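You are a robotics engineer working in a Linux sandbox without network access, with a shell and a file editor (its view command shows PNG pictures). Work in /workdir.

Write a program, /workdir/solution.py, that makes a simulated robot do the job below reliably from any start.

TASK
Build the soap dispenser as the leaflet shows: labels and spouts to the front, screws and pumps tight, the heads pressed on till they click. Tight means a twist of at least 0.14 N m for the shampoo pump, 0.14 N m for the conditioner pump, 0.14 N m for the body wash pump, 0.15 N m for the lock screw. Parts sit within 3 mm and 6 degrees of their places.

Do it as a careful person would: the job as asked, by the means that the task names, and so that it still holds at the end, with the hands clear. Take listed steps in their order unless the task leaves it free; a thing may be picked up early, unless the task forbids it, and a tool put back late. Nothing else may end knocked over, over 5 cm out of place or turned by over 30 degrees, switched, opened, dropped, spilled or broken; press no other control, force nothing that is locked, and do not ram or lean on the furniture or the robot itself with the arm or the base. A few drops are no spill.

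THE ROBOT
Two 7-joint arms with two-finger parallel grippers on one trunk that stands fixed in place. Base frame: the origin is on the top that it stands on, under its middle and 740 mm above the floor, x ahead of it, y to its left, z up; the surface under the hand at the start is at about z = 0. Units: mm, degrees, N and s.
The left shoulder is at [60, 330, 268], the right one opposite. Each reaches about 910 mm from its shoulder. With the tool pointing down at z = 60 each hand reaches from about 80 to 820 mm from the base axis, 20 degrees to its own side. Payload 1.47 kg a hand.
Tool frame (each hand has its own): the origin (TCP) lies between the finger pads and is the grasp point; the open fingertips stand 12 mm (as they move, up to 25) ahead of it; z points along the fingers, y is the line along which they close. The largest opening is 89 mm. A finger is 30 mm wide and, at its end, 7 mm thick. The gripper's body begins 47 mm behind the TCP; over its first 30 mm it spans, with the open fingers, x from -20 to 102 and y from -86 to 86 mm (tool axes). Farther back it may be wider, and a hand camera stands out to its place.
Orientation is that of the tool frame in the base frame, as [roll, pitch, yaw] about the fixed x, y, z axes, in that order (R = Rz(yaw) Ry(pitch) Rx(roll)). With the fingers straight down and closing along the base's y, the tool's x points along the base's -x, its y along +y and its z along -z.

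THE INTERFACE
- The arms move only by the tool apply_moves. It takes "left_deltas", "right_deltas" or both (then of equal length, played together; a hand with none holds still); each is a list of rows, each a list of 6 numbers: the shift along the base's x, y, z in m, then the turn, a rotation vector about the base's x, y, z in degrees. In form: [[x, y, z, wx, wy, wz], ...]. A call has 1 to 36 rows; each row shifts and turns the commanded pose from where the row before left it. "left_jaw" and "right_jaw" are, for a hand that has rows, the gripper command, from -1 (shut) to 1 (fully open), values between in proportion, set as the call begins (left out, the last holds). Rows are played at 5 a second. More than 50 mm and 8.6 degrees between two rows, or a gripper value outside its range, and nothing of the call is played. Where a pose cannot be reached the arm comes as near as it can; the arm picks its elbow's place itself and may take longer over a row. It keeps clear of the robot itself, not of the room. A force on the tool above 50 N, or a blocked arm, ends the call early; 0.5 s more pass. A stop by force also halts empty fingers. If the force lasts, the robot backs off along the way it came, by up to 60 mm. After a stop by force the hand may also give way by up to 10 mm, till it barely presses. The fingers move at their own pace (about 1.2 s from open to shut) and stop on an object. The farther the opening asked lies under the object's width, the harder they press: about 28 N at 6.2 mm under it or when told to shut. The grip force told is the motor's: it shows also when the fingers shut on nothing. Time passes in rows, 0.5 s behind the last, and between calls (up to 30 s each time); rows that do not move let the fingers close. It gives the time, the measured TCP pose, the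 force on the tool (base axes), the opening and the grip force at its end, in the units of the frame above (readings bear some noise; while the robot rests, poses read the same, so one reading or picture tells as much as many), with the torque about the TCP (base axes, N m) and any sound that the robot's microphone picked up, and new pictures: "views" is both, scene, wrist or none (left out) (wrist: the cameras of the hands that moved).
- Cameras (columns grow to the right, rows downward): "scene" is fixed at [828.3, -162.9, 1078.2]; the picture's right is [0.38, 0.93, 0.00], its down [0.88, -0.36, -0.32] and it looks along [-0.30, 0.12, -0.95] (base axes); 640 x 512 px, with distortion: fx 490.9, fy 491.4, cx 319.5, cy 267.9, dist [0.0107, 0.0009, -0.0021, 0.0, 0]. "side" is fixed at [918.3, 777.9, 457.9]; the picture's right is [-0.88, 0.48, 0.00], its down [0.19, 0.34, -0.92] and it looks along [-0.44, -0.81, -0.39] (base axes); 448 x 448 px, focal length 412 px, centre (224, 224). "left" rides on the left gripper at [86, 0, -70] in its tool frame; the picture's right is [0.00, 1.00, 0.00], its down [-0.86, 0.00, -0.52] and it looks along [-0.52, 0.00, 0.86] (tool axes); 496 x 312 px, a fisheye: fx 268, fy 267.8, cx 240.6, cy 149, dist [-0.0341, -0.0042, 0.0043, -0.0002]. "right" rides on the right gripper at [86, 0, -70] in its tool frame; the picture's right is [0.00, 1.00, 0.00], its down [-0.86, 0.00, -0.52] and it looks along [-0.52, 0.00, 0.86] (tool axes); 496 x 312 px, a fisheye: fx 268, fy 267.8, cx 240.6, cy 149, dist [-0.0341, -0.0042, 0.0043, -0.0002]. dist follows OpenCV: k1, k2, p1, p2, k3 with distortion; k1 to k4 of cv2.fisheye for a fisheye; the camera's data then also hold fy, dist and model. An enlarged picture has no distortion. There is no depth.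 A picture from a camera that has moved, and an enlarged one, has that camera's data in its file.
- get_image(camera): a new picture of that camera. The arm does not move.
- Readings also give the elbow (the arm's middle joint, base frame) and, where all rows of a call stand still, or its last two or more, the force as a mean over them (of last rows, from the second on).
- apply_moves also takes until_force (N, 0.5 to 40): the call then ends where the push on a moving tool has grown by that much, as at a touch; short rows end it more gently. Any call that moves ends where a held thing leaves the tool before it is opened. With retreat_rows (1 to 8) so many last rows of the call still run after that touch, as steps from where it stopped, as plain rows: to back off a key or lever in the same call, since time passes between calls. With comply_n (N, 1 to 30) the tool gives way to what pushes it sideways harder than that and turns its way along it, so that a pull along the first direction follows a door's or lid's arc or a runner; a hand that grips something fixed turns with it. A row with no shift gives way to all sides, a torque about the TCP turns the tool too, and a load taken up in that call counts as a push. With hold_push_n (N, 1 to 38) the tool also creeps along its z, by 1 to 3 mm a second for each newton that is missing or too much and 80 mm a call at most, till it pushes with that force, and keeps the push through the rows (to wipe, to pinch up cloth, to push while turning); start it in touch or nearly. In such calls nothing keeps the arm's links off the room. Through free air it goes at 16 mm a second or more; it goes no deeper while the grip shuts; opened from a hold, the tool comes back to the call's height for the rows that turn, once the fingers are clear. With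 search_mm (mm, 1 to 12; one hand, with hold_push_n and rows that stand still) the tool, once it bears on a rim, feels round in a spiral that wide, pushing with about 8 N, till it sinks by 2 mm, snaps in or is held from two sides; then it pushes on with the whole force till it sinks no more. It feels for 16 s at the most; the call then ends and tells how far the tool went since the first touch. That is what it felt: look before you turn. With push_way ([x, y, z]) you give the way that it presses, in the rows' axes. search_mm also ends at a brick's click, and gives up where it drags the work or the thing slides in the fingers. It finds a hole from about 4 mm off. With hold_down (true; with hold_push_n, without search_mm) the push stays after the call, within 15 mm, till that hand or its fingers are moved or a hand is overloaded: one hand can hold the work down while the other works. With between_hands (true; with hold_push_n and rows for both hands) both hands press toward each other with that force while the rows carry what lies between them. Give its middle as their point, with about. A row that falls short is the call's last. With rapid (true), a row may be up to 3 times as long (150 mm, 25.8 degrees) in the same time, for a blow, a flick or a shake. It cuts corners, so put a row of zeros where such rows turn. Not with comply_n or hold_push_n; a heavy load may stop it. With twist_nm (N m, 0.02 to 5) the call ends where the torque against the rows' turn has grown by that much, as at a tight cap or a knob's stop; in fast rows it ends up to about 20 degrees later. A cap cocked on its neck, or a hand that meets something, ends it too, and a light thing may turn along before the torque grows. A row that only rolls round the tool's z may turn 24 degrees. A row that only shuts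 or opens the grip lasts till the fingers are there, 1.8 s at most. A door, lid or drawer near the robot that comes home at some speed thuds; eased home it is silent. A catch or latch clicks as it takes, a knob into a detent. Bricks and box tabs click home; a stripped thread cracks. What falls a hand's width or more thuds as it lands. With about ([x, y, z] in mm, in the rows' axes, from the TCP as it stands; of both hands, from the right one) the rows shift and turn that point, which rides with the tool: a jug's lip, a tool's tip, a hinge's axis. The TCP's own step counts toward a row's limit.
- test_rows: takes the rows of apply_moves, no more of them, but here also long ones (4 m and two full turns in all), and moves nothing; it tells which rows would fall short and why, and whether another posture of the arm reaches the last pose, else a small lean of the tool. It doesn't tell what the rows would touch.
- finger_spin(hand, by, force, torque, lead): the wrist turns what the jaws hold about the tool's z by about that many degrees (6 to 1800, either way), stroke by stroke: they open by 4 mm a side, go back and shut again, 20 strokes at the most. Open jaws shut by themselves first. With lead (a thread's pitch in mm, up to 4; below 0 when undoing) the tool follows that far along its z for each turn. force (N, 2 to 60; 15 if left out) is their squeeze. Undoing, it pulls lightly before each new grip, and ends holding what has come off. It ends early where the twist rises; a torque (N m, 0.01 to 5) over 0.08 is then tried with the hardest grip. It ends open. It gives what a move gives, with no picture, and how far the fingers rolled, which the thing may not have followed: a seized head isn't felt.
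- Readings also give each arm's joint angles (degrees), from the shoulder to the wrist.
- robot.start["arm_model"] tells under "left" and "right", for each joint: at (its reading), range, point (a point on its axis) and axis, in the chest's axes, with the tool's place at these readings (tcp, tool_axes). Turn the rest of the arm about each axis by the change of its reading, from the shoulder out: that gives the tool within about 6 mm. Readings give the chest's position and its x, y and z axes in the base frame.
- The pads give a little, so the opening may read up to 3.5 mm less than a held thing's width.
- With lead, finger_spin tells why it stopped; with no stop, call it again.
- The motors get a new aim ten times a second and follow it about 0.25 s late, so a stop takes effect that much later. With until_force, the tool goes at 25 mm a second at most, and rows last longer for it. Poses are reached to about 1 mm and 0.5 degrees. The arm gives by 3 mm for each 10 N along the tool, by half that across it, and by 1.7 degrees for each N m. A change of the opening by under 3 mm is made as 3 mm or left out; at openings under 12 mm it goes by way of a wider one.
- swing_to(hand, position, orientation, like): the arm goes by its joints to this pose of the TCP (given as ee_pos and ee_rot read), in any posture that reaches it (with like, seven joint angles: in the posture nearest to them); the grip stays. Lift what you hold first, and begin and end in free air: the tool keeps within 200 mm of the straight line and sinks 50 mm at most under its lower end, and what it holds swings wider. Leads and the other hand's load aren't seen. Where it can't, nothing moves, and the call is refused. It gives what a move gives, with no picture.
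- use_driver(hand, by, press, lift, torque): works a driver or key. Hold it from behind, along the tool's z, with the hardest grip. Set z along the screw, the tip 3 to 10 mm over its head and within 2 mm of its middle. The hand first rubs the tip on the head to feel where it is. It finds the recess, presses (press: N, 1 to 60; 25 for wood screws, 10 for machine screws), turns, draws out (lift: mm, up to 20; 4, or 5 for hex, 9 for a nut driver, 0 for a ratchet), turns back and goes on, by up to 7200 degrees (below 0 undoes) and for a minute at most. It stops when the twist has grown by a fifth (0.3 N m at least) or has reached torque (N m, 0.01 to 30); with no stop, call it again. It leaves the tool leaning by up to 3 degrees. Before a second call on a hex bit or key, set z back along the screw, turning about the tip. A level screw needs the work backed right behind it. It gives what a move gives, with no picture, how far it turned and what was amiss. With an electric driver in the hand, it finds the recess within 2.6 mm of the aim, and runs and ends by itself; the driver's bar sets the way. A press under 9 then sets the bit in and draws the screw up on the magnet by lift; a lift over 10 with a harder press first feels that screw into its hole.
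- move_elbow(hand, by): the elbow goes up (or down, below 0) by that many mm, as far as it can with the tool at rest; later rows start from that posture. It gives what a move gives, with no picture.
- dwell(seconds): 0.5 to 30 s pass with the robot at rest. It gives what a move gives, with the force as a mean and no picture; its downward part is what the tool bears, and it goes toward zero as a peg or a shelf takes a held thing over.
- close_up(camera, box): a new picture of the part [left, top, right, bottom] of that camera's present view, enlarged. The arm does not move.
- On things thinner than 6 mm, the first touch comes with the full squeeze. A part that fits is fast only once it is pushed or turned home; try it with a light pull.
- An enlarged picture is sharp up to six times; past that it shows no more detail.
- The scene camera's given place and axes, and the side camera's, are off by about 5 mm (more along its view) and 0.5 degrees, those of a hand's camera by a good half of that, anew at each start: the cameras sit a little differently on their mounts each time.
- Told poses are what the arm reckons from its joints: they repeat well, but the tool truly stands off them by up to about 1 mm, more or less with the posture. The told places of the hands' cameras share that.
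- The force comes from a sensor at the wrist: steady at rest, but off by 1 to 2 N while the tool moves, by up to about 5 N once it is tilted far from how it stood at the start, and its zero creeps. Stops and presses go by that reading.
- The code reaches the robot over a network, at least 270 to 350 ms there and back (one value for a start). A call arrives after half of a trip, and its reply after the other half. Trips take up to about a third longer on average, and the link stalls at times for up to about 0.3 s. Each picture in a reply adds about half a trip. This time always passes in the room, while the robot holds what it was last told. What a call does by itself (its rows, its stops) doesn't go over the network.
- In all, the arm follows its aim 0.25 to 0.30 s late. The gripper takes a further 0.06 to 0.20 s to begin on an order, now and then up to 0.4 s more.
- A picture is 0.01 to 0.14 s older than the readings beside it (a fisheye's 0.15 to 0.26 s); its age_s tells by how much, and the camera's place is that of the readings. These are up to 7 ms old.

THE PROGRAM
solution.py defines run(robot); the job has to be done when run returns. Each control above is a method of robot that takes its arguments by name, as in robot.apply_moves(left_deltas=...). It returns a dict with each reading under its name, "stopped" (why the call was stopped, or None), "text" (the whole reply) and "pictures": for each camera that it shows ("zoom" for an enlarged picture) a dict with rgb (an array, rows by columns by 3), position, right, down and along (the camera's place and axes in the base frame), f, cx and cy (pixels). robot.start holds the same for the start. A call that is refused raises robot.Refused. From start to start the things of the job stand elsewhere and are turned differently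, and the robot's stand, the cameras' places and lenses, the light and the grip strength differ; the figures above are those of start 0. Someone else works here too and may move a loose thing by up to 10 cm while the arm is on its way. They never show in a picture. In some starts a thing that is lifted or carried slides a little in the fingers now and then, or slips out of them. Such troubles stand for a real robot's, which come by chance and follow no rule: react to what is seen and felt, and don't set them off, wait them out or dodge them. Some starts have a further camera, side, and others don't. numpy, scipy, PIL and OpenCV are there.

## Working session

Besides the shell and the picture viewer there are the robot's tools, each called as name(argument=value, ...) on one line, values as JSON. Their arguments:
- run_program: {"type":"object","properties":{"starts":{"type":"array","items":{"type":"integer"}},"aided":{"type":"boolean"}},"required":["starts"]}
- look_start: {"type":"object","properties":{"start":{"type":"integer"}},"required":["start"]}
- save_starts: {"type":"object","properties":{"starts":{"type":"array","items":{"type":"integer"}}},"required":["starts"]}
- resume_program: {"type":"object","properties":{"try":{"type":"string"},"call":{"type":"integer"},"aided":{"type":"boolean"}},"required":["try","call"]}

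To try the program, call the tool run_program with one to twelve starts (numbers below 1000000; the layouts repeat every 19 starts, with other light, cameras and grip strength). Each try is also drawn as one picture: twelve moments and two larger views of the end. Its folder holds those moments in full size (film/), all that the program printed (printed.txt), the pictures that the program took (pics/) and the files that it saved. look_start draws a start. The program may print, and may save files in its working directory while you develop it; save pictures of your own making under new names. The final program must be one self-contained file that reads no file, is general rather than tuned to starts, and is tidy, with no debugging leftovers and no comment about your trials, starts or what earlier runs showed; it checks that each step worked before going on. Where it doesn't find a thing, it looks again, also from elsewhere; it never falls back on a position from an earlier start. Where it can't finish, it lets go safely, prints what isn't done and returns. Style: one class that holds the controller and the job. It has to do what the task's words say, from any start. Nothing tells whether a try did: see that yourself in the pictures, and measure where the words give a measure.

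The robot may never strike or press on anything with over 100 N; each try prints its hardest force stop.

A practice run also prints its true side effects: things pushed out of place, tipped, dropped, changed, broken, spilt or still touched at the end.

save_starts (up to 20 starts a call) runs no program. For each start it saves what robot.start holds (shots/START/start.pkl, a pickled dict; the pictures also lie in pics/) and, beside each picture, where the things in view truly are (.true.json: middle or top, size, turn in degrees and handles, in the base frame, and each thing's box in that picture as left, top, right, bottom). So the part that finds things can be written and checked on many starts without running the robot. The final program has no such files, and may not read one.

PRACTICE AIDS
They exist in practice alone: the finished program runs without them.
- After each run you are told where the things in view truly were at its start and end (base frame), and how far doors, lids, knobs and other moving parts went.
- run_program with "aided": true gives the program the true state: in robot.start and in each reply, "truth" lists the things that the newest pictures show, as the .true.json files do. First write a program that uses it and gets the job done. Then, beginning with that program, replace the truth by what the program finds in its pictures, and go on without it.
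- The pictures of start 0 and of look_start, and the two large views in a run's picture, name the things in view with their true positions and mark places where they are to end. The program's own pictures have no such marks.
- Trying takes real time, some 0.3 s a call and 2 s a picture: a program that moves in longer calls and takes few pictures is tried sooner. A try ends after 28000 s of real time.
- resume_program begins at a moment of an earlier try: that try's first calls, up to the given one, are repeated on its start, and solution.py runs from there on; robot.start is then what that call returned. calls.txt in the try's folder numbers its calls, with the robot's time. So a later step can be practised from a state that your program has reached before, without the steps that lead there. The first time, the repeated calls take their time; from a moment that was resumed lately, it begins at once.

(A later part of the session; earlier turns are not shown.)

```bash
cd /workdir; ls; wc -l src/*.py dev/*.py
```

```text
__pycache__
build.sh
dev
lg.sh
lq.sh
mont.py
old_src
pics
pv.py
runs
shots
solution.py
src
start0
tab.py
    80 src/a_geom.py
   371 src/b_vision.py
   186 src/c_parts.py
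   115 src/d_search.py
   796 src/e_robot.py
    16 dev/b1.py
    20 dev/b2.py
    27 dev/b3.py
    28 dev/b4.py
    31 dev/b5.py
    35 dev/b6.py
    12 dev/b7.py
    15 dev/b8.py
     9 dev/c1.py
     9 dev/c2.py
    26 dev/col.py
    18 dev/e1.py
    21 dev/e2.py
     8 dev/e3.py
    18 dev/e4.py
     9 dev/fitlib.py
    94 dev/harness.py
    16 dev/m1.py
    33 dev/m2.py
    37 dev/m3.py
    29 dev/m4.py
    20 dev/mc.py
    18 dev/meas.py
    85 dev/mock.py
    18 dev/reach.py
    19 dev/s1.py
    12 dev/s2.py
    28 dev/s3.py
     5 dev/s4.py
    16 dev/s5.py
     7 dev/s6.py
    24 dev/scenes.py
    12 dev/t1.py
    18 dev/t2.py
    60 dev/t3.py
     8 dev/t4.py
    10 dev/truth.py
    44 dev/vis.py
    81 dev/xlib.py
  2544 total
```

```bash
cd /workdir; cat src/a_geom.py src/c_parts.py
```

```text
"""Builds the soap dispenser of the leaflet with two arms.

Every part is a small solid model whose edges are fitted to pictures. The scene camera tells
roughly where things are; the hand cameras, calibrated on the stand, measure each part before it
is gripped, again in the fingers, and the place where it goes. Lengths are mm, angles degrees.
"""
import math
from collections import namedtuple
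from functools import lru_cache, partial
from itertools import product

import cv2
import numpy as np
from scipy.fft import fft2, ifft2
from scipy.optimize import least_squares
from scipy.spatial.transform import Rotation


# ---------------------------------------------------------------- poses (4 x 4 matrices)

def shift(x=0.0, y=0.0, z=0.0):
    pose = np.eye(4)
    pose[:3, 3] = x, y, z
    return pose


def turn(x=0.0, y=0.0, z=0.0):
    pose = np.eye(4)
    pose[:3, :3] = Rotation.from_rotvec([x, y, z], degrees=True).as_matrix()
    return pose


def flat(x, y, z, yaw):
    return shift(x, y, z) @ turn(z=yaw)


def nudge(step):
    """The pose for six numbers: a shift and a rotation vector."""
    return shift(*step[:3]) @ turn(*step[3:])


def inv(pose):
    return np.linalg.inv(pose)


def apply(pose, points):
    return np.asarray(points, float) @ pose[:3, :3].T + pose[:3, 3]


def heading(vector):
    return math.degrees(math.atan2(vector[1], vector[0]))


def yaw_of(pose):
    return heading(pose[:, 0])


def lean_of(pose):
    return math.degrees(math.acos(np.clip(pose[2, 2], -1, 1)))


def wrap(angle, period=360.0):
    return (angle + period / 2) % period - period / 2


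def apart(a, b):
    """The distance of two poses, seen from above."""
    return float(np.linalg.norm(a[:2, 3] - b[:2, 3]))


def differ(a, b, distance, angle):
    error = inv(a) @ b
    return (np.linalg.norm(error[:3, 3]) > distance
            or Rotation.from_matrix(error[:3, :3]).magnitude() > math.radians(angle))


def downward(yaw, pitch=0.0):
    """The tool pointing down with its camera toward yaw; pitch swings the fingers that way."""
    return turn(z=yaw) @ turn(x=180) @ turn(y=pitch)



# ---------------------------------------------------------------- the parts

TRAY_FLOOR = 4.0
PLATE, POST_TOP, PAN_FLOOR, NECK_TOP, STEM_TOP = 10.0, 115.0, 4.0, 126.0, 139.0
POCKET_Y, POCKET_PITCH, POST_X, PAN_Y = 20.0, 62.0, 104.0, -34.0
COLOURS = ("orange", "green", "blue")  # from left to right, as on the leaflet
CHROMAS = {"orange": (0.39, -0.48), "green": (-0.37, -0.31), "blue": (-0.40, 0.45), "yellow": (0.22, -1.07)}

# Models stand on z = 0 with their front toward -y; a head's spout points along x.
STAND = (Solid(229.3, 118.9, 1, 0, PLATE, 0, 0.5),
         Solid(179.9, 53.8, 1.5, PLATE, 19.8, 0, POCKET_Y),
         *(Solid(47.3, 47.3, 0.1, PLATE, 19.9, k * POCKET_PITCH, POCKET_Y, "hole") for k in (-1, 0, 1)),
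         Solid(177.3, 47.2, 1.5, PLATE, 13, 0, PAN_Y), Solid(171.1, 41.1, 0.1, PLATE, 13, 0, PAN_Y, "hole"),
         *(rod(13.9, PLATE, POST_TOP, k * POST_X, POCKET_Y) for k in (-1, 1)),
         *(rod(6, POST_TOP, POST_TOP, k * POST_X, POCKET_Y, "mark") for k in (-1, 1)))
PAN = (Solid(169.8, 39.8, 2, 0, 14), Solid(164.2, 34.3, 0.1, PAN_FLOOR, 14, 0, 0, "hole"))
GRID = (Solid(161.8, 32, 1.5, 0, 3), Solid(24, 7.7, 1.5, 3, 23),
        *(Solid(4.5, 21.9, 0.1, 3, 3, side * (21.9 + 10.5 * k), 0, "mark") for side in (-1, 1) for k in range(6)))
FLASK = (Solid(45.8, 45.8, 4.9, 0.7, 104.7), rod(24.8, 104.7, NECK_TOP), rod(17.4, NECK_TOP, NECK_TOP, kind="mark"))
YOKE = (Solid(227.4, 39.7, 8.2, 0, 6), *(rod(27, 0, 6, k * POCKET_PITCH, 0, "hole") for k in (-1, 0, 1)),
        *(rod(7.3, 0, 6, k * POST_X, 0, "hole") for k in (-1, 1)))
SCREW = (rod(5.9, 0.3, 18), rod(9.8, 18, 23.5))
PUMP = (rod(4.2, 0, 82), rod(13, 92, 105), rod(32.8, 105.4, 121.2), rod(30, 123, 123, kind="mark"),
        rod(7.3, 123, 137.5), rod(5, STEM_TOP, STEM_TOP, kind="mark"))
HEAD = (rod(22, 0, 16), rod(19, 17.8, 17.8, kind="mark"), Solid(36, 7.9, 1.5, 12.5, 16, 28, 0))
KEY = (rod(5.6, 0, 94), Solid(55.5, 17.5, 4, 94.3, 110.3))
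RIM = (Solid(280, 270, 10, 0, 11.5), Solid(270, 260, 5, TRAY_FLOOR, 11.5, 0, 0, "hole"))
FLASK_TRAY = (*RIM, *(Solid(8, 78, 0.5, TRAY_FLOOR, 14, k * 85) for k in (-1, 1)))
BLOCK, HOLDER = (20, -108), (90, -108)  # where a tray holds the screws and the key
PUMP_TRAY = (*RIM, Solid(171, 38, 1, 111, 116, 0, 105), *(Solid(9, 38, 1, TRAY_FLOOR, 111, k * 81, 105) for k in (-1, 1)),
             Solid(71.8, 22, 2, TRAY_FLOOR, 16, *BLOCK), *(rod(6.6, 16, 16, x, -108, "mark") for x in (-2, 42)),
             Solid(31.7, 31.7, 2, TRAY_FLOOR, 44, *HOLDER))

LYING = shift(-11.9, 0, 2.4) @ turn(y=82)  # a screw on its side, its middle over the origin and its head toward x

# Floor: the height at which a part waits. Level: the height of the outline that a search looks
# for. Period: the turn that leaves that outline the same.
Part = namedtuple("Part", "model floor level period colour", defaults=(None,))
PARTS = {"stand": Part(STAND, 0, 14, 360),
         "pump tray": Part(PUMP_TRAY, 0, 11.5, 180), "flask tray": Part(FLASK_TRAY, 0, 11.5, 180),
         "yoke": Part(YOKE, 14, 6, 180), "grid": Part(GRID, TRAY_FLOOR, 3, 180), "pan": Part(PAN, TRAY_FLOOR, 14, 180),
         "key": Part(KEY, TRAY_FLOOR, 110, 180, "yellow"),
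         **{f"{colour} flask": Part(FLASK, TRAY_FLOOR, 104, 90, colour) for colour in COLOURS},
         **{f"{colour} pump": Part(PUMP, 11, 122, 0, colour) for colour in COLOURS},
         **{f"{colour} head": Part(HEAD, TRAY_FLOOR, 17, 360, colour) for colour in COLOURS}}
TRAYS = ("pump tray", "flask tray")
FIXTURES = ("stand", *TRAYS)
SCREWS = ("first screw", "second screw")
TABLE = ((250, 760), (-600, 600))

# The fingers close on this width, with the middle of their ends at this point, turned by one of
# the yaws and leaning by up to pitch. Period: the turn that does not matter to the part's seat.
# Depth: how far the part goes into its seat.
Handling = namedtuple("Handling", "width point yaws pitch period depth")
HANDLING = {"pan": Handling(2.8, (0, -18.6, 11.5), (0, 180), 10, 180, 3.5),
            "grid": Handling(8, (0, 0, 16.5), (0, 180), 10, 180, 10),
            "flask": Handling(46, (0, 0, 69), (0, 180), 12, 360, 10),
            "yoke": Handling(40, (0, 0, 6.2), (0, 180), 0, 180, 21),
            "screw": Handling(9.8, (0, 0, 24.5), (0,), 24, 30, 11.5),
            "key": Handling(17.5, (0, 0, 100), (0, 180), 24, 180, 40),
            "pump": Handling(33, (0, 0, 115), (0,), 12, 30, 109),
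            "head": Handling(22, (0, 0, 8.5), (0, -15, 15, 180, 165, 195), 10, 360, 10)}


def kind_of(name):
    return name.split()[-1]


def model_of(name):
    return SCREW if name in SCREWS else PARTS[name].model


def upright(pose):
    return lean_of(pose) < 45


def turned(pose, period):
    """A pose at all the turns about its upright axis that are a period apart."""
    return [pose @ turn(z=spin) for spin in range(0, 360, period if upright(pose) else 360)]


# ---------------------------------------------------------------- the arms

SIDES = {"left": 1, "right": -1}
CAMERA = shift(86.2, 0, -70.35) @ turn(y=-31.15) @ turn(z=90)  # a hand camera in the tool's frame
LONGEST = 640.0  # from a shoulder to its wrist
CORNER = 10.5    # from the middle of a finger's end to the centre of a rounded corner

Hold = namedtuple("Hold", "pose width opening cost")  # the tool in a part's frame


def fingertip(gap):
    """How far the fingertips stand ahead of the TCP at an opening."""
    return math.sqrt(55 ** 2 - ((gap - 17) / 2) ** 2) - 29.5


@lru_cache(maxsize=None)
def gripper(gap):
    """The hand in the tool's frame: fingers, links, body, the box on its back and, last, the camera."""
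    tip = fingertip(gap)
    fingers = (Solid(width, depth, 0.1, tip - back, tip - front, 0, side * (gap + depth) / 2) for side in (-1, 1)
               for width, depth, front, back in ((24, 7, 0, 3), (31, 7, 3, 9), (31, 13.5, 9, 45),
                                                 (26, 30, 45, 58), (18, 46, 58, 85)))
    return (*fingers, Solid(52, 104, 12, -80, -47), Solid(64, 104, 16, -115, -80), Solid(76, 104, 20, -150, -115),
            Solid(24, 40, 0.1, -118, -80, -45), Solid(50, 12, 0.1, -130, -88, 60), Solid(34, 28, 0.1, -98, -66, 95))


def opening_for(width):
    return max(round(width + 10), 14)


def grasp(point, yaw, pitch, width, offset=0.0, roll=0.0):
    """The tool's pose with the fingers' ends, or a place this offset from their middle, at a point.

    Rolled, it stands back as far as its lower finger would sink.
    """
    back = abs(math.tan(math.radians(roll))) * (width / 2 + 8)
    return shift(*point) @ downward(yaw) @ turn(x=roll) @ turn(y=pitch) @ shift(-offset, 0, 5 - back - fingertip(width))


@lru_cache(maxsize=None)
def holds(kind):
    """The ways to hold a kind of part."""
    width, point, yaws, steepest = HANDLING[kind][:4]
    pitches = np.linspace(-steepest, steepest, 2 * math.ceil(steepest / 12) + 1)
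    result = [Hold(grasp(point, yaw, pitch, width, offset), width, opening_for(width), (abs(wrap(yaw, 180)) + abs(offset)) / 30)
              for yaw in yaws for pitch in pitches for offset in ((0, -7, 7) if kind == "head" else (0,))]
    if kind == "screw":
        # A lying screw is pinched with the fingers' lower corners: across its head or from end to end.
        head, middle = (8.7, 0, 5.7), (0, 0, 5.7)
        lying = [(head, 180, pitch, width, -CORNER, 0) for pitch in (45, 52)]
        for pitch, side in [(0, 0)] + [(way * pitch, -way) for pitch in (0, 12, 24) for way in (-1, 1)]:
            lying += [(head, yaw, pitch, width, CORNER * side, roll) for yaw in (0, 180) for roll in (0, -9, 9)]
            lying += [(middle, 90 * way + askew, pitch, 24, (CORNER + 3) * side, roll * way)
                      for way in (-1, 1) for askew in (0, -14, 14) for roll in (0, -9)]
        result += [Hold(inv(LYING) @ grasp(*grip), grip[3], round(grip[3] + 5),
                        grip[3] / 20 + (abs(grip[5]) + abs(wrap(grip[1], 90))) / 5) for grip in lying]
    return result


def shoulder(hand):
    return np.array([60.0, 330.0 * SIDES[hand], 268.0])


def wrist(hand, pose):
    """Three points along the wrist behind the tool; the last is where the forearm ends."""
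    points = apply(pose, [[0, 0, -190], [0, 0, -275], [0, 0, -247]])
    arm = points[2] - shoulder(hand)
    across = arm - (arm @ pose[:3, 2]) * pose[:3, 2]
    points[2] -= 76 * across / np.linalg.norm(across)
    return points


def bearing(hand, pose):
    return heading(pose[:3, 3] - shoulder(hand))


def tool_yaw(pose):
    return heading(pose[:, 1]) + 90


def wrist_turn(hand, pose):
    """How far the tool is turned from the middle of the wrist's range."""
    return wrap(tool_yaw(pose) - bearing(hand, pose))


def strain(hand, pose, gap, rise, reliefs):
    """How awkward it is to come down on a pose from this rise; infinite if the arm cannot.

    The reliefs hold the things round about with a tight, a wide and a broad margin.
    """
    lean, wound = 180 - lean_of(pose), abs(wrist_turn(hand, pose))
    if lean > 55 or wound > 160 - 0.8 * lean:
        return np.inf
    joints = wrist(hand, pose)
    stretch = max(np.linalg.norm(joints[2] + [0, 0, up] - shoulder(hand)) for up in (0, rise))
    if stretch > LONGEST or headroom(reliefs[2], joints).min() < 55:
        return np.inf
    local = surface(gripper(gap))
    points = apply(pose, local)
    tight, wide = headroom(reliefs[0], points), headroom(reliefs[1], points)
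    if tight.min() < 0.2 or wide[local[:, 2] < -30].min() < 2.5:
        return np.inf
    return (wound / 115) ** 4 + (lean / 25) ** 2 + (max(stretch - 580, 0) / 50) ** 2 + 0.02 * (wide < 0).sum()
```

```bash
cd /workdir; sed -n 1,400p src/e_robot.py
```

```text
# ---------------------------------------------------------------- the controller and the job

ATTEMPTS = 4
CRUISE = 140.0  # the hands cross the table above the tallest loose part
TIGHT = 0.24    # the twist that screws and pumps get, N m
DOWN = [0, 0, -1]
SURE = 0.45     # the agreement at which a fit counts

# Heights in the stand's frame: a screw's tip and a pump's foot as they meet the thread, and tight.
SCREW_SET, SCREW_TIGHT = 109.5, 103.0
PUMP_SET, PUMP_TIGHT = 27.0, 18.5
RECESS, SOCKET = 3.0, 10.0  # how deep the key goes into a screw, and a stem into its head

# Grip: the part's pose in the tool's frame. It came from origin and goes to place: a pose in the
# frame of what it is mounted on or, for a part that is only set aside, in the base frame.
Load = namedtuple("Load", "hand name grip width origin place aside")

# The steps of one stage may be done in any order.
Step = namedtuple("Step", "stage what part action")


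class Failed(Exception):
    """A step did not work."""


class Builder:
    def __init__(self, robot):
        self.robot = robot
        self.state = robot.start
        self.lenses = robot.start["pictures"]
        self.mounts = {camera: np.eye(4) for camera in ("scene", *SIDES)}
        self.tools = {hand: self.reading(hand) for hand in SIDES}  # steadier than single readings
        self.tint = None
        self.places = {}   # the pose of every known thing that is not in a hand or on the stand
        self.mounted = {}  # the poses of the mounted parts in the stand's frame
        self.load = None

    # ---- moving

    def call(self, control, **arguments):
        reply = getattr(self.robot, control)(**arguments)
        if "left_ee_pos" in reply:
            self.state = reply
        return reply

    def reading(self, hand):
        pose = shift(*self.state[f"{hand}_ee_pos"])
        pose[:3, :3] = Rotation.from_euler("xyz", self.state[f"{hand}_ee_rot"], degrees=True).as_matrix()
        return pose

    def gap(self, hand):
        return self.state[f"{hand}_finger_gap"]

    def play(self, hand, rows, opening=None, **options):
        """Plays rows (mm and degrees) in as many calls as it takes; tells whether all were played."""
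        aim = self.tools[hand]
        for row in rows:
            aim = shift(*(aim[:3, 3] + row[:3])) @ turn(*row[3:]) @ shift(*-aim[:3, 3]) @ aim
        rows = (np.array(rows) / [1000, 1000, 1000, 1, 1, 1]).tolist()
        if opening is not None:
            options[f"{hand}_jaw"] = float(np.clip(opening / 44.5 - 1, -1, 1))
        for first in range(0, len(rows), 36):
            stopped = self.call("apply_moves", **{f"{hand}_deltas": rows[first:first + 36]}, **options)["stopped"]
            if stopped:
                break
        self.tools[hand] = self.reading(hand) if stopped or differ(aim, self.reading(hand), 1.8, 0.8) else aim
        if self.load and opening is None and abs(self.gap(self.load.hand) - self.load.width) > 4 - 2 * (self.load.width < 8):
            name, self.load = self.load.name, None
            raise Failed(f"the {name} slipped out of the fingers")
        return not stopped

    def move(self, hand, *poses, step=40.0, rest=2, **options):
        """Goes through the poses in straight lines and rests."""
        rows, start = [], self.tools[hand]
        for pose in poses:
            way = pose[:3, 3] - start[:3, 3]
            twist = Rotation.from_matrix(pose[:3, :3] @ start[:3, :3].T).as_rotvec(degrees=True)
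            count = max(1, math.ceil(max(np.linalg.norm(way) / step, np.linalg.norm(twist) / 8.4)))
            rows += [np.append(way, twist) / count] * count
            start = pose
        return self.play(hand, rows + [np.zeros(6)] * rest, **options)

    def reach(self, hand, *poses, **options):
        """Goes through free air to the last of the poses, and makes sure that it got there."""
        for way in (poses, poses[-1:]):
            if not self.move(hand, *way, **options):
                raise Failed(f"the {hand} hand was stopped: {self.state['stopped']}")
            if not differ(self.tools[hand], poses[-1], 1, 0.5):
                return
        raise Failed(f"the {hand} hand does not reach {poses[-1][:3, 3].round()}")

    def rise(self, hand, height, step=12.0):
        self.move(hand, shift(z=height) @ self.tools[hand], step=step, rest=0)

    def lower(self, hand, goal, force=4.0, step=1.5, beyond=2.0):
        """Goes down to a pose and a little farther, till it touches; gives how far above it that was."""
        self.move(hand, shift(z=-beyond) @ goal, step=step, rest=1, until_force=force)
        return self.reading(hand)[2, 3] - goal[2, 3]

    def feel(self, hand, force, width):
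        """Presses down, and feels round for the way in."""
        self.play(hand, np.zeros((3, 6)), hold_push_n=force, search_mm=width, push_way=DOWN)
        self.tools[hand] = self.reading(hand)

    def jaws(self, hand, opening):
        self.play(hand, np.zeros((3, 6)), opening)

    def travel(self, hand, goal, opening=None, stay_high=False):
        """Goes to a pose over everything in the way, with the other arm aside."""
        for other in SIDES:
            if other != hand and differ(self.tools[other], self.berth(other), 30, 20):
                self.park(other)
        self.cross(hand, goal, opening, stay_high)

    def berth(self, hand):
        return shift(330, 540 * SIDES[hand], 330) @ downward(38 * SIDES[hand])

    def park(self, hand):
        if differ(self.tools[hand], self.berth(hand), 30, 20):
            self.cross(hand, self.berth(hand), stay_high=True)

    def cross(self, hand, goal, opening=None, stay_high=False):
        """Goes up, over and down to a pose, turning the way that suits the wrist."""
        self.raise_elbow(hand)
        start = self.tools[hand]
        wound = SIDES[hand] * self.state[f"{hand}_joint angles"][6]
        wound += wrap(wrist_turn(hand, start) - wound)
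        spin = wrist_turn(hand, goal) - wound + wrap(bearing(hand, goal) - bearing(hand, start))
        lean = Rotation.from_matrix(start[:3, :3].T @ (turn(z=-spin) @ goal)[:3, :3]).as_rotvec(degrees=True)
        count = max(1, math.ceil(max(apart(start, goal) / 39, (abs(spin) + np.linalg.norm(lean)) / 8.2)))
        poses = []
        for share in np.linspace(0, 1, count + 1):
            pose = turn(z=share * spin) @ start @ turn(*(share * lean))
            pose[:3, 3] = start[:3, 3] + share * (goal[:3, 3] - start[:3, 3])
            poses.append(pose)
        needs = self.safe_heights(hand, poses, opening, CRUISE if apart(start, goal) > 90 else 0)
        for pose, need in zip(poses, np.minimum(np.maximum.accumulate(needs), np.maximum.accumulate(needs[::-1])[::-1])):
            pose[2, 3] = need
        self.reach(hand, *poses, *([] if stay_high else [goal]), step=48, opening=opening)

    def raise_elbow(self, hand):
        """Keeps the elbow over the arm's line, or the shoulder would wind itself up."""
        aside = apply(turn(z=-bearing(hand, self.tools[hand])), self.state[f"{hand}_elbow"] - shoulder(hand))[1]
        if abs(aside) > 85:
            self.call("move_elbow", hand=hand, by=100)
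            self.tools[hand] = self.reading(hand)

    def safe_heights(self, hand, poses, opening, lowest):
        """For each pose the TCP's height at which the hand and its load pass over the things nearby."""
        local = [surface(gripper(round(gap))) for gap in (self.gap(hand), opening) if gap is not None]
        margin = 15
        if self.load and self.load.hand == hand:
            local, margin = [*local, apply(self.load.grip, surface(model_of(self.load.name)))], 30
        near, broad = (relief(self.obstacles(), by) for by in (25, 60))
        heights = []
        for pose in poses:
            points = apply(pose, np.vstack(local))
            heights.append(pose[2, 3] + max(0, margin - headroom(near, points).min(), lowest - points[:, 2].min(),
                                            60 - headroom(broad, wrist(hand, pose)).min()))
        return np.array(heights)

    # ---- what is where

    def pose_of(self, name):
        return self.places["stand"] @ self.mounted[name] if name in self.mounted else self.places[name]

    def world(self, without=None):
        """The known things outside the hands as models and poses."""
        return [(model_of(name), self.pose_of(name)) for name in (*self.places, *self.mounted) if name != without]

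    def obstacles(self, without=None):
        """The known things, and the room behind and beside the trays, which the hands leave alone."""
        things = self.world(without)
        if all(tray in self.places for tray in TRAYS):
            (back, _), (right, left) = self.area(*TRAYS, margin=25)
            behind = tuple(Solid(28, left - right, 1, 0, 40 * k, 14 - 28 * k, (left + right) / 2) for k in range(1, 8))
            beside = tuple(Solid(500, 200, 1, 0, 120, 100, y) for y in (right - 105, left + 105))
            things.append((behind + beside, shift(back)))
        return things

    def area(self, *names, margin):
        """The bounds in x and in y of some things."""
        points = np.vstack([apply(self.pose_of(name), surface(model_of(name))) for name in names])
        return tuple(zip(points.min(0)[:2] - margin, points.max(0)[:2] + margin))

    def nearer_hand(self, pose):
        return "left" if pose[1, 3] > 0 else "right"

    # ---- seeing

    def look(self, camera, *things, margin):
        """A view that shows the things (models and poses) and a margin round them as large as it can."""
        points = np.vstack([apply(pose, surface(grown(model, margin))) for model, pose in things])
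        lens = self.lenses[camera]
        told = self.tools[camera] @ CAMERA if camera in SIDES else camera_pose(lens)
        pixels = project(lens, points, told @ self.mounts[camera])
        size = np.array(lens["rgb"].shape[1::-1])
        low, high = np.clip(pixels.min(0), 0, size), np.clip(pixels.max(0), 0, size)
        if camera in SIDES and (high - low).max() > size[1]:
            picture = self.call("get_image", camera=camera)["pictures"][camera]
        else:
            half = np.maximum((high - low) / 2, size[0] / 12)
            middle = np.clip((low + high) / 2, half, size - half)
            box = [int(round(value)) for value in (*(middle - half), *(middle + half))]
            picture = self.call("close_up", camera=camera, box=box)["pictures"]["zoom"]
            picture = shrunk(picture, np.linalg.norm(points.mean(0) - told[:3, 3]) / picture["f"] / 0.12)
        if camera not in SIDES:
            return make_view(picture, self.mounts[camera])
        self.tools[camera] = camera_pose(picture) @ inv(CAMERA)
        hand = grown(gripper(round(self.gap(camera)))[:-2], 1.2)
        return make_view(picture, self.mounts[camera], [(hand, self.tools[camera])])

    def look_from(self, hand, yaw, ahead, height, model, pose, margin):
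        """A view of a thing from the side toward yaw, with the tool so far that way and so high."""
        arm = apply(flat(*pose[:2, 3], 0, yaw), [ahead, 0, 0])[:2] - shoulder(hand)[:2]
        place = shoulder(hand)[:2] + arm * min(1, 655 / np.linalg.norm(arm))
        self.travel(hand, shift(*place, height) @ downward(yaw), stay_high=True)
        return self.look(hand, (model, pose), margin=margin)

    def overview(self):
        """The table as the scene camera sees it with both arms aside, in three enlarged views."""
        for hand in SIDES:
            self.park(hand)
        return [self.look("scene", ((Solid(420, 400, 1, 0, 100),), shift(510, y)), margin=0) for y in (-340, 0, 340)]

    def scout(self, area):
        """An area of the table as the hand cameras see it from high above."""
        (back, front), (right, left) = area
        views = []
        for y in np.linspace(right + 90, left - 90, math.ceil((left - right) / 240)):
            pose = shift((back + front) / 2, y)
            views.append(self.look_from(self.nearer_hand(pose), 0, 90, 290, RIM, pose, 100))
        return views

    def floors(self):
        return relief([(model_of(name), self.pose_of(name)) for name in (*FIXTURES, *self.mounted) if name != "yoke"], 0)

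    def find(self, views, name, area):
        """The best place for a thing in the views, and how well they bear it out."""
        part = PARTS[name]
        poses = search(views, part, area, self.tint)
        if name == "pump tray":
            poses = [pose for each in poses[:4] for pose in turned(each, 180)]
        if name in self.places:
            poses.append(self.places[name].copy())
        floors = None if name in FIXTURES else self.floors()
        fits = []
        for pose in poses:
            if name in FIXTURES:
                pose, score = fit(views, part.model, pose, (4, 4, 9, 0, 0, 1.5), step=2.0)
            else:
                under = ground(floors, apply(pose, surface(grown(part.model[:1], -2)))).max()
                pose[2, 3] = under if under < 15 else part.floor
                pose, score = fit(views, part.model, pose, (4.5, 4.5, 0, 0, 0, 4 * bool(part.period)), step=1.5)
            if part.colour:
                score *= min(1, colour_share(views, part, pose, self.tint) / 0.3)
            fits.append((flat(*pose[:2, 3], 0, yaw_of(pose)) if name in FIXTURES else pose, score * self.vacant(name, pose)))
        self.note("find", name, fits)
        return best_of(fits)

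    def vacant(self, name, pose):
        """Whether no other thing of its like is known to lie at this pose."""
        like = FIXTURES if name in FIXTURES else ("stand", "yoke", "grid", "pan")
        return name not in like or all(apart(self.places[other], pose) > (150 if name in FIXTURES else 30)
                                       for other in like if other != name and other in self.places)

    def locate(self, views, name):
        """Finds a thing in the views, first on the trays; tells whether it did."""
        for area in ([] if name in FIXTURES else [self.area(*TRAYS, margin=0)]) + [TABLE]:
            pose, score = self.find(views, name, area)
            if score > SURE:
                self.places[name] = pose
                return True
        return False

    def seek(self, views, name):
        """Finds a thing in the views or else with the hand cameras."""
        if not self.locate(views, name) and not self.locate(self.scout(((330, 690), (-540, 540))), name):
            raise Failed(f"the {name} is not to be found")

    def survey(self):
        """Finds everything but the screws, and how the cameras sit."""
        views = self.overview()
        for name in FIXTURES:
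            self.seek(views, name)
        self.calibrate("scene", FIXTURES, [views], 9)
        rough, self.tint = self.places["stand"], table_tint(views, self.places["stand"])
        for hand in SIDES:
            stand = self.places["stand"]
            close = [self.look_from(hand, bearing(hand, stand) + spin, 40, height, STAND, stand, 10)
                     for spin, height in ((-115, 175), (-40, 215), (40, 165), (115, 190))]
            self.places["stand"] = fit(close, STAND, stand, (24, 24, 0, 0, 0, 3), step=3.0)[0]
            self.calibrate(hand, ["stand"], [[view] for view in close], 6)
        correction = self.places["stand"] @ inv(rough)
        for view in views:
            view["pose"] = correction @ view["pose"]
        self.mounts["scene"] = inv(views[0]["told"]) @ views[0]["pose"]
        for name in TRAYS:
            self.places[name] = correction @ self.places[name]
        for name in PARTS:
            if name not in FIXTURES:
                self.seek(views, name)

    def calibrate(self, camera, names, groups, span):
        """Finds how a camera sits from things on the table; each group of views is from one place."""
        for spans, step in (((span, span, span, 0, 0, 1), 2.0), ((1, 1, 1, 0, 0, 0.5), 1.0)):
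            sightings = []
            for name in names:
                model, seen = model_of(name), []
                for views in groups:
                    pose = fit(views, model, self.places[name], spans, step=step)[0]
                    view = max(views, key=lambda each: len(visible_edges(each, model, pose, 8.0)[0]))
                    seen.append((view, refine(views, model, pose, pose, (2, 2, 2, 1, 1, 1))))
                sightings.append((model, seen))
            self.mounts[camera], poses = calibrate(sightings)
            self.places.update(zip(names, poses))
            for view in sum(groups, []):
                view["pose"] = view["told"] @ self.mounts[camera]
        scores = [agreement(views, STAND, self.places["stand"]) for views in groups]
        self.note("calibrated", camera, self.mounts[camera], self.places["stand"], scores)
        if min(scores) < SURE:
            raise Failed(f"the {camera} camera does not show the stand where it was")

    def note(self, *arguments):
        pass

    def find_screws(self):
        """Finds the screws that are not yet mounted, standing or lying."""
        for name in SCREWS:
            self.places.pop(name, None)
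        missing, found = [name for name in SCREWS if name not in self.mounted], []
        block = apply(self.places["pump tray"], [*BLOCK, 17])
        for views, area in ((self.overview, self.area("pump tray", margin=60)), (self.overview, TABLE),
                            (lambda: self.scout(self.area("pump tray", margin=0)), self.area("pump tray", margin=60))):
            for spot in dark_spots(views(), area, block, self.world(), self.tint)[:5]:
                if all(apart(shift(*spot), pose @ shift(z=12)) > 15 for pose in found):
                    pose, score = self.inspect(spot)
                    found += [pose] * (score > SURE)
                    self.places.update(zip(missing, sorted(found, key=lean_of)))
                    if len(found) == len(missing):
                        return
        raise Failed("a screw is not to be found")

    def inspect(self, spot):
        """The pose of a screw near a spot as seen from two sides, and how well it is borne out."""
        spot = shift(*spot[:2])
        hand = self.nearer_hand(shift(y=100) @ spot)
        views = [self.look_from(hand, bearing(hand, spot) + spin, 10, 75, (rod(60, 0, 30),), spot, 4) for spin in (-60, 60)]
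        if apart(spot, self.places["pump tray"]) < 170:
            self.measure(views, "pump tray", (4, 4, 0, 0, 0, 0.3))
        under = ground(self.floors(), spot[None, :3, 3])[0]
        floor, others = under if under < 11 else TRAY_FLOOR, self.world()
        starts = [flat(*spot[:2, 3], floor, yaw) @ LYING for yaw in range(0, 360, 30)]
        fits = [fit(views, SCREW, start, (8.5, 8.5, 0, 0, 0, 15 * (not upright(start))), others, 1.2)
                for start in (shift(z=floor) @ spot, *starts)]
        self.note("inspect", [(pose, score, blackness(views, pose, others)) for pose, score in fits])
        return best_of((pose, score * blackness(views, pose, others)) for pose, score in fits)

    def face_front(self, name):
        """Turns a flask's known pose so that its front is the side with the label."""
        hand = self.nearer_hand(self.places[name])
        *faces, last = sorted(turned(self.places[name], 90), key=lambda pose: pose[0, 1])
        for pose in faces:
            view = self.look_from(hand, yaw_of(pose) - 90, 45, 185, FLASK, pose, 10)
            pose, score = fit([view], FLASK, pose, (8, 8, 0, 0, 0, 4), self.world(name))
            if score < SURE:
                raise Failed(f"the {name} is not where it was")
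            if shows_label(view, pose):
                break
        else:
            pose = last
        self.places[name] = pose

    def measure(self, views, name, spans):
        """Corrects a thing's known pose if the views show it near there; tells whether they do."""
        others = self.world(name)
        if self.load:
            others.append((model_of(self.load.name), self.tools[self.load.hand] @ self.load.grip))
        pose, score = fit(views, model_of(name), self.pose_of(name), spans, others, max(1.0, max(spans[:3]) / 7))
        if score > SURE and name in self.mounted:
            self.mounted[name] = inv(self.places["stand"]) @ pose
        elif score > SURE:
            self.places[name] = pose
        return score > SURE

    def expect(self, views, name, spans):
        if not self.measure(views, name, spans):
            raise Failed(f"the {name} is not where it should be")

    def check_load(self, view, widely):
        """Measures how the held part sits in the fingers, where it may have slid."""
        hand, name, grip, width = self.load[:4]
        model, pose, others = model_of(name), self.tools[hand] @ grip, self.world()
        pads = self.tools[hand] @ shift(z=fingertip(width) - 5)
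        snug = (1.0, 0.5, 0.15, 0.4, 0.6, 0.5)
        pose, score = fit([view], model, pose, snug, others, pivot=pads)
        steps = [(0, 0, z, 0, tilt, 0) for z in (0, 12, 24) for tilt in (0, -12, 12)] if widely else [np.zeros(6)]
        slid, better = best_of(fit([view], model, stepped(pose, pads, step), (7, 0.4, 6, 0.3, 6, 0.3), others, 1.2, pads)
```

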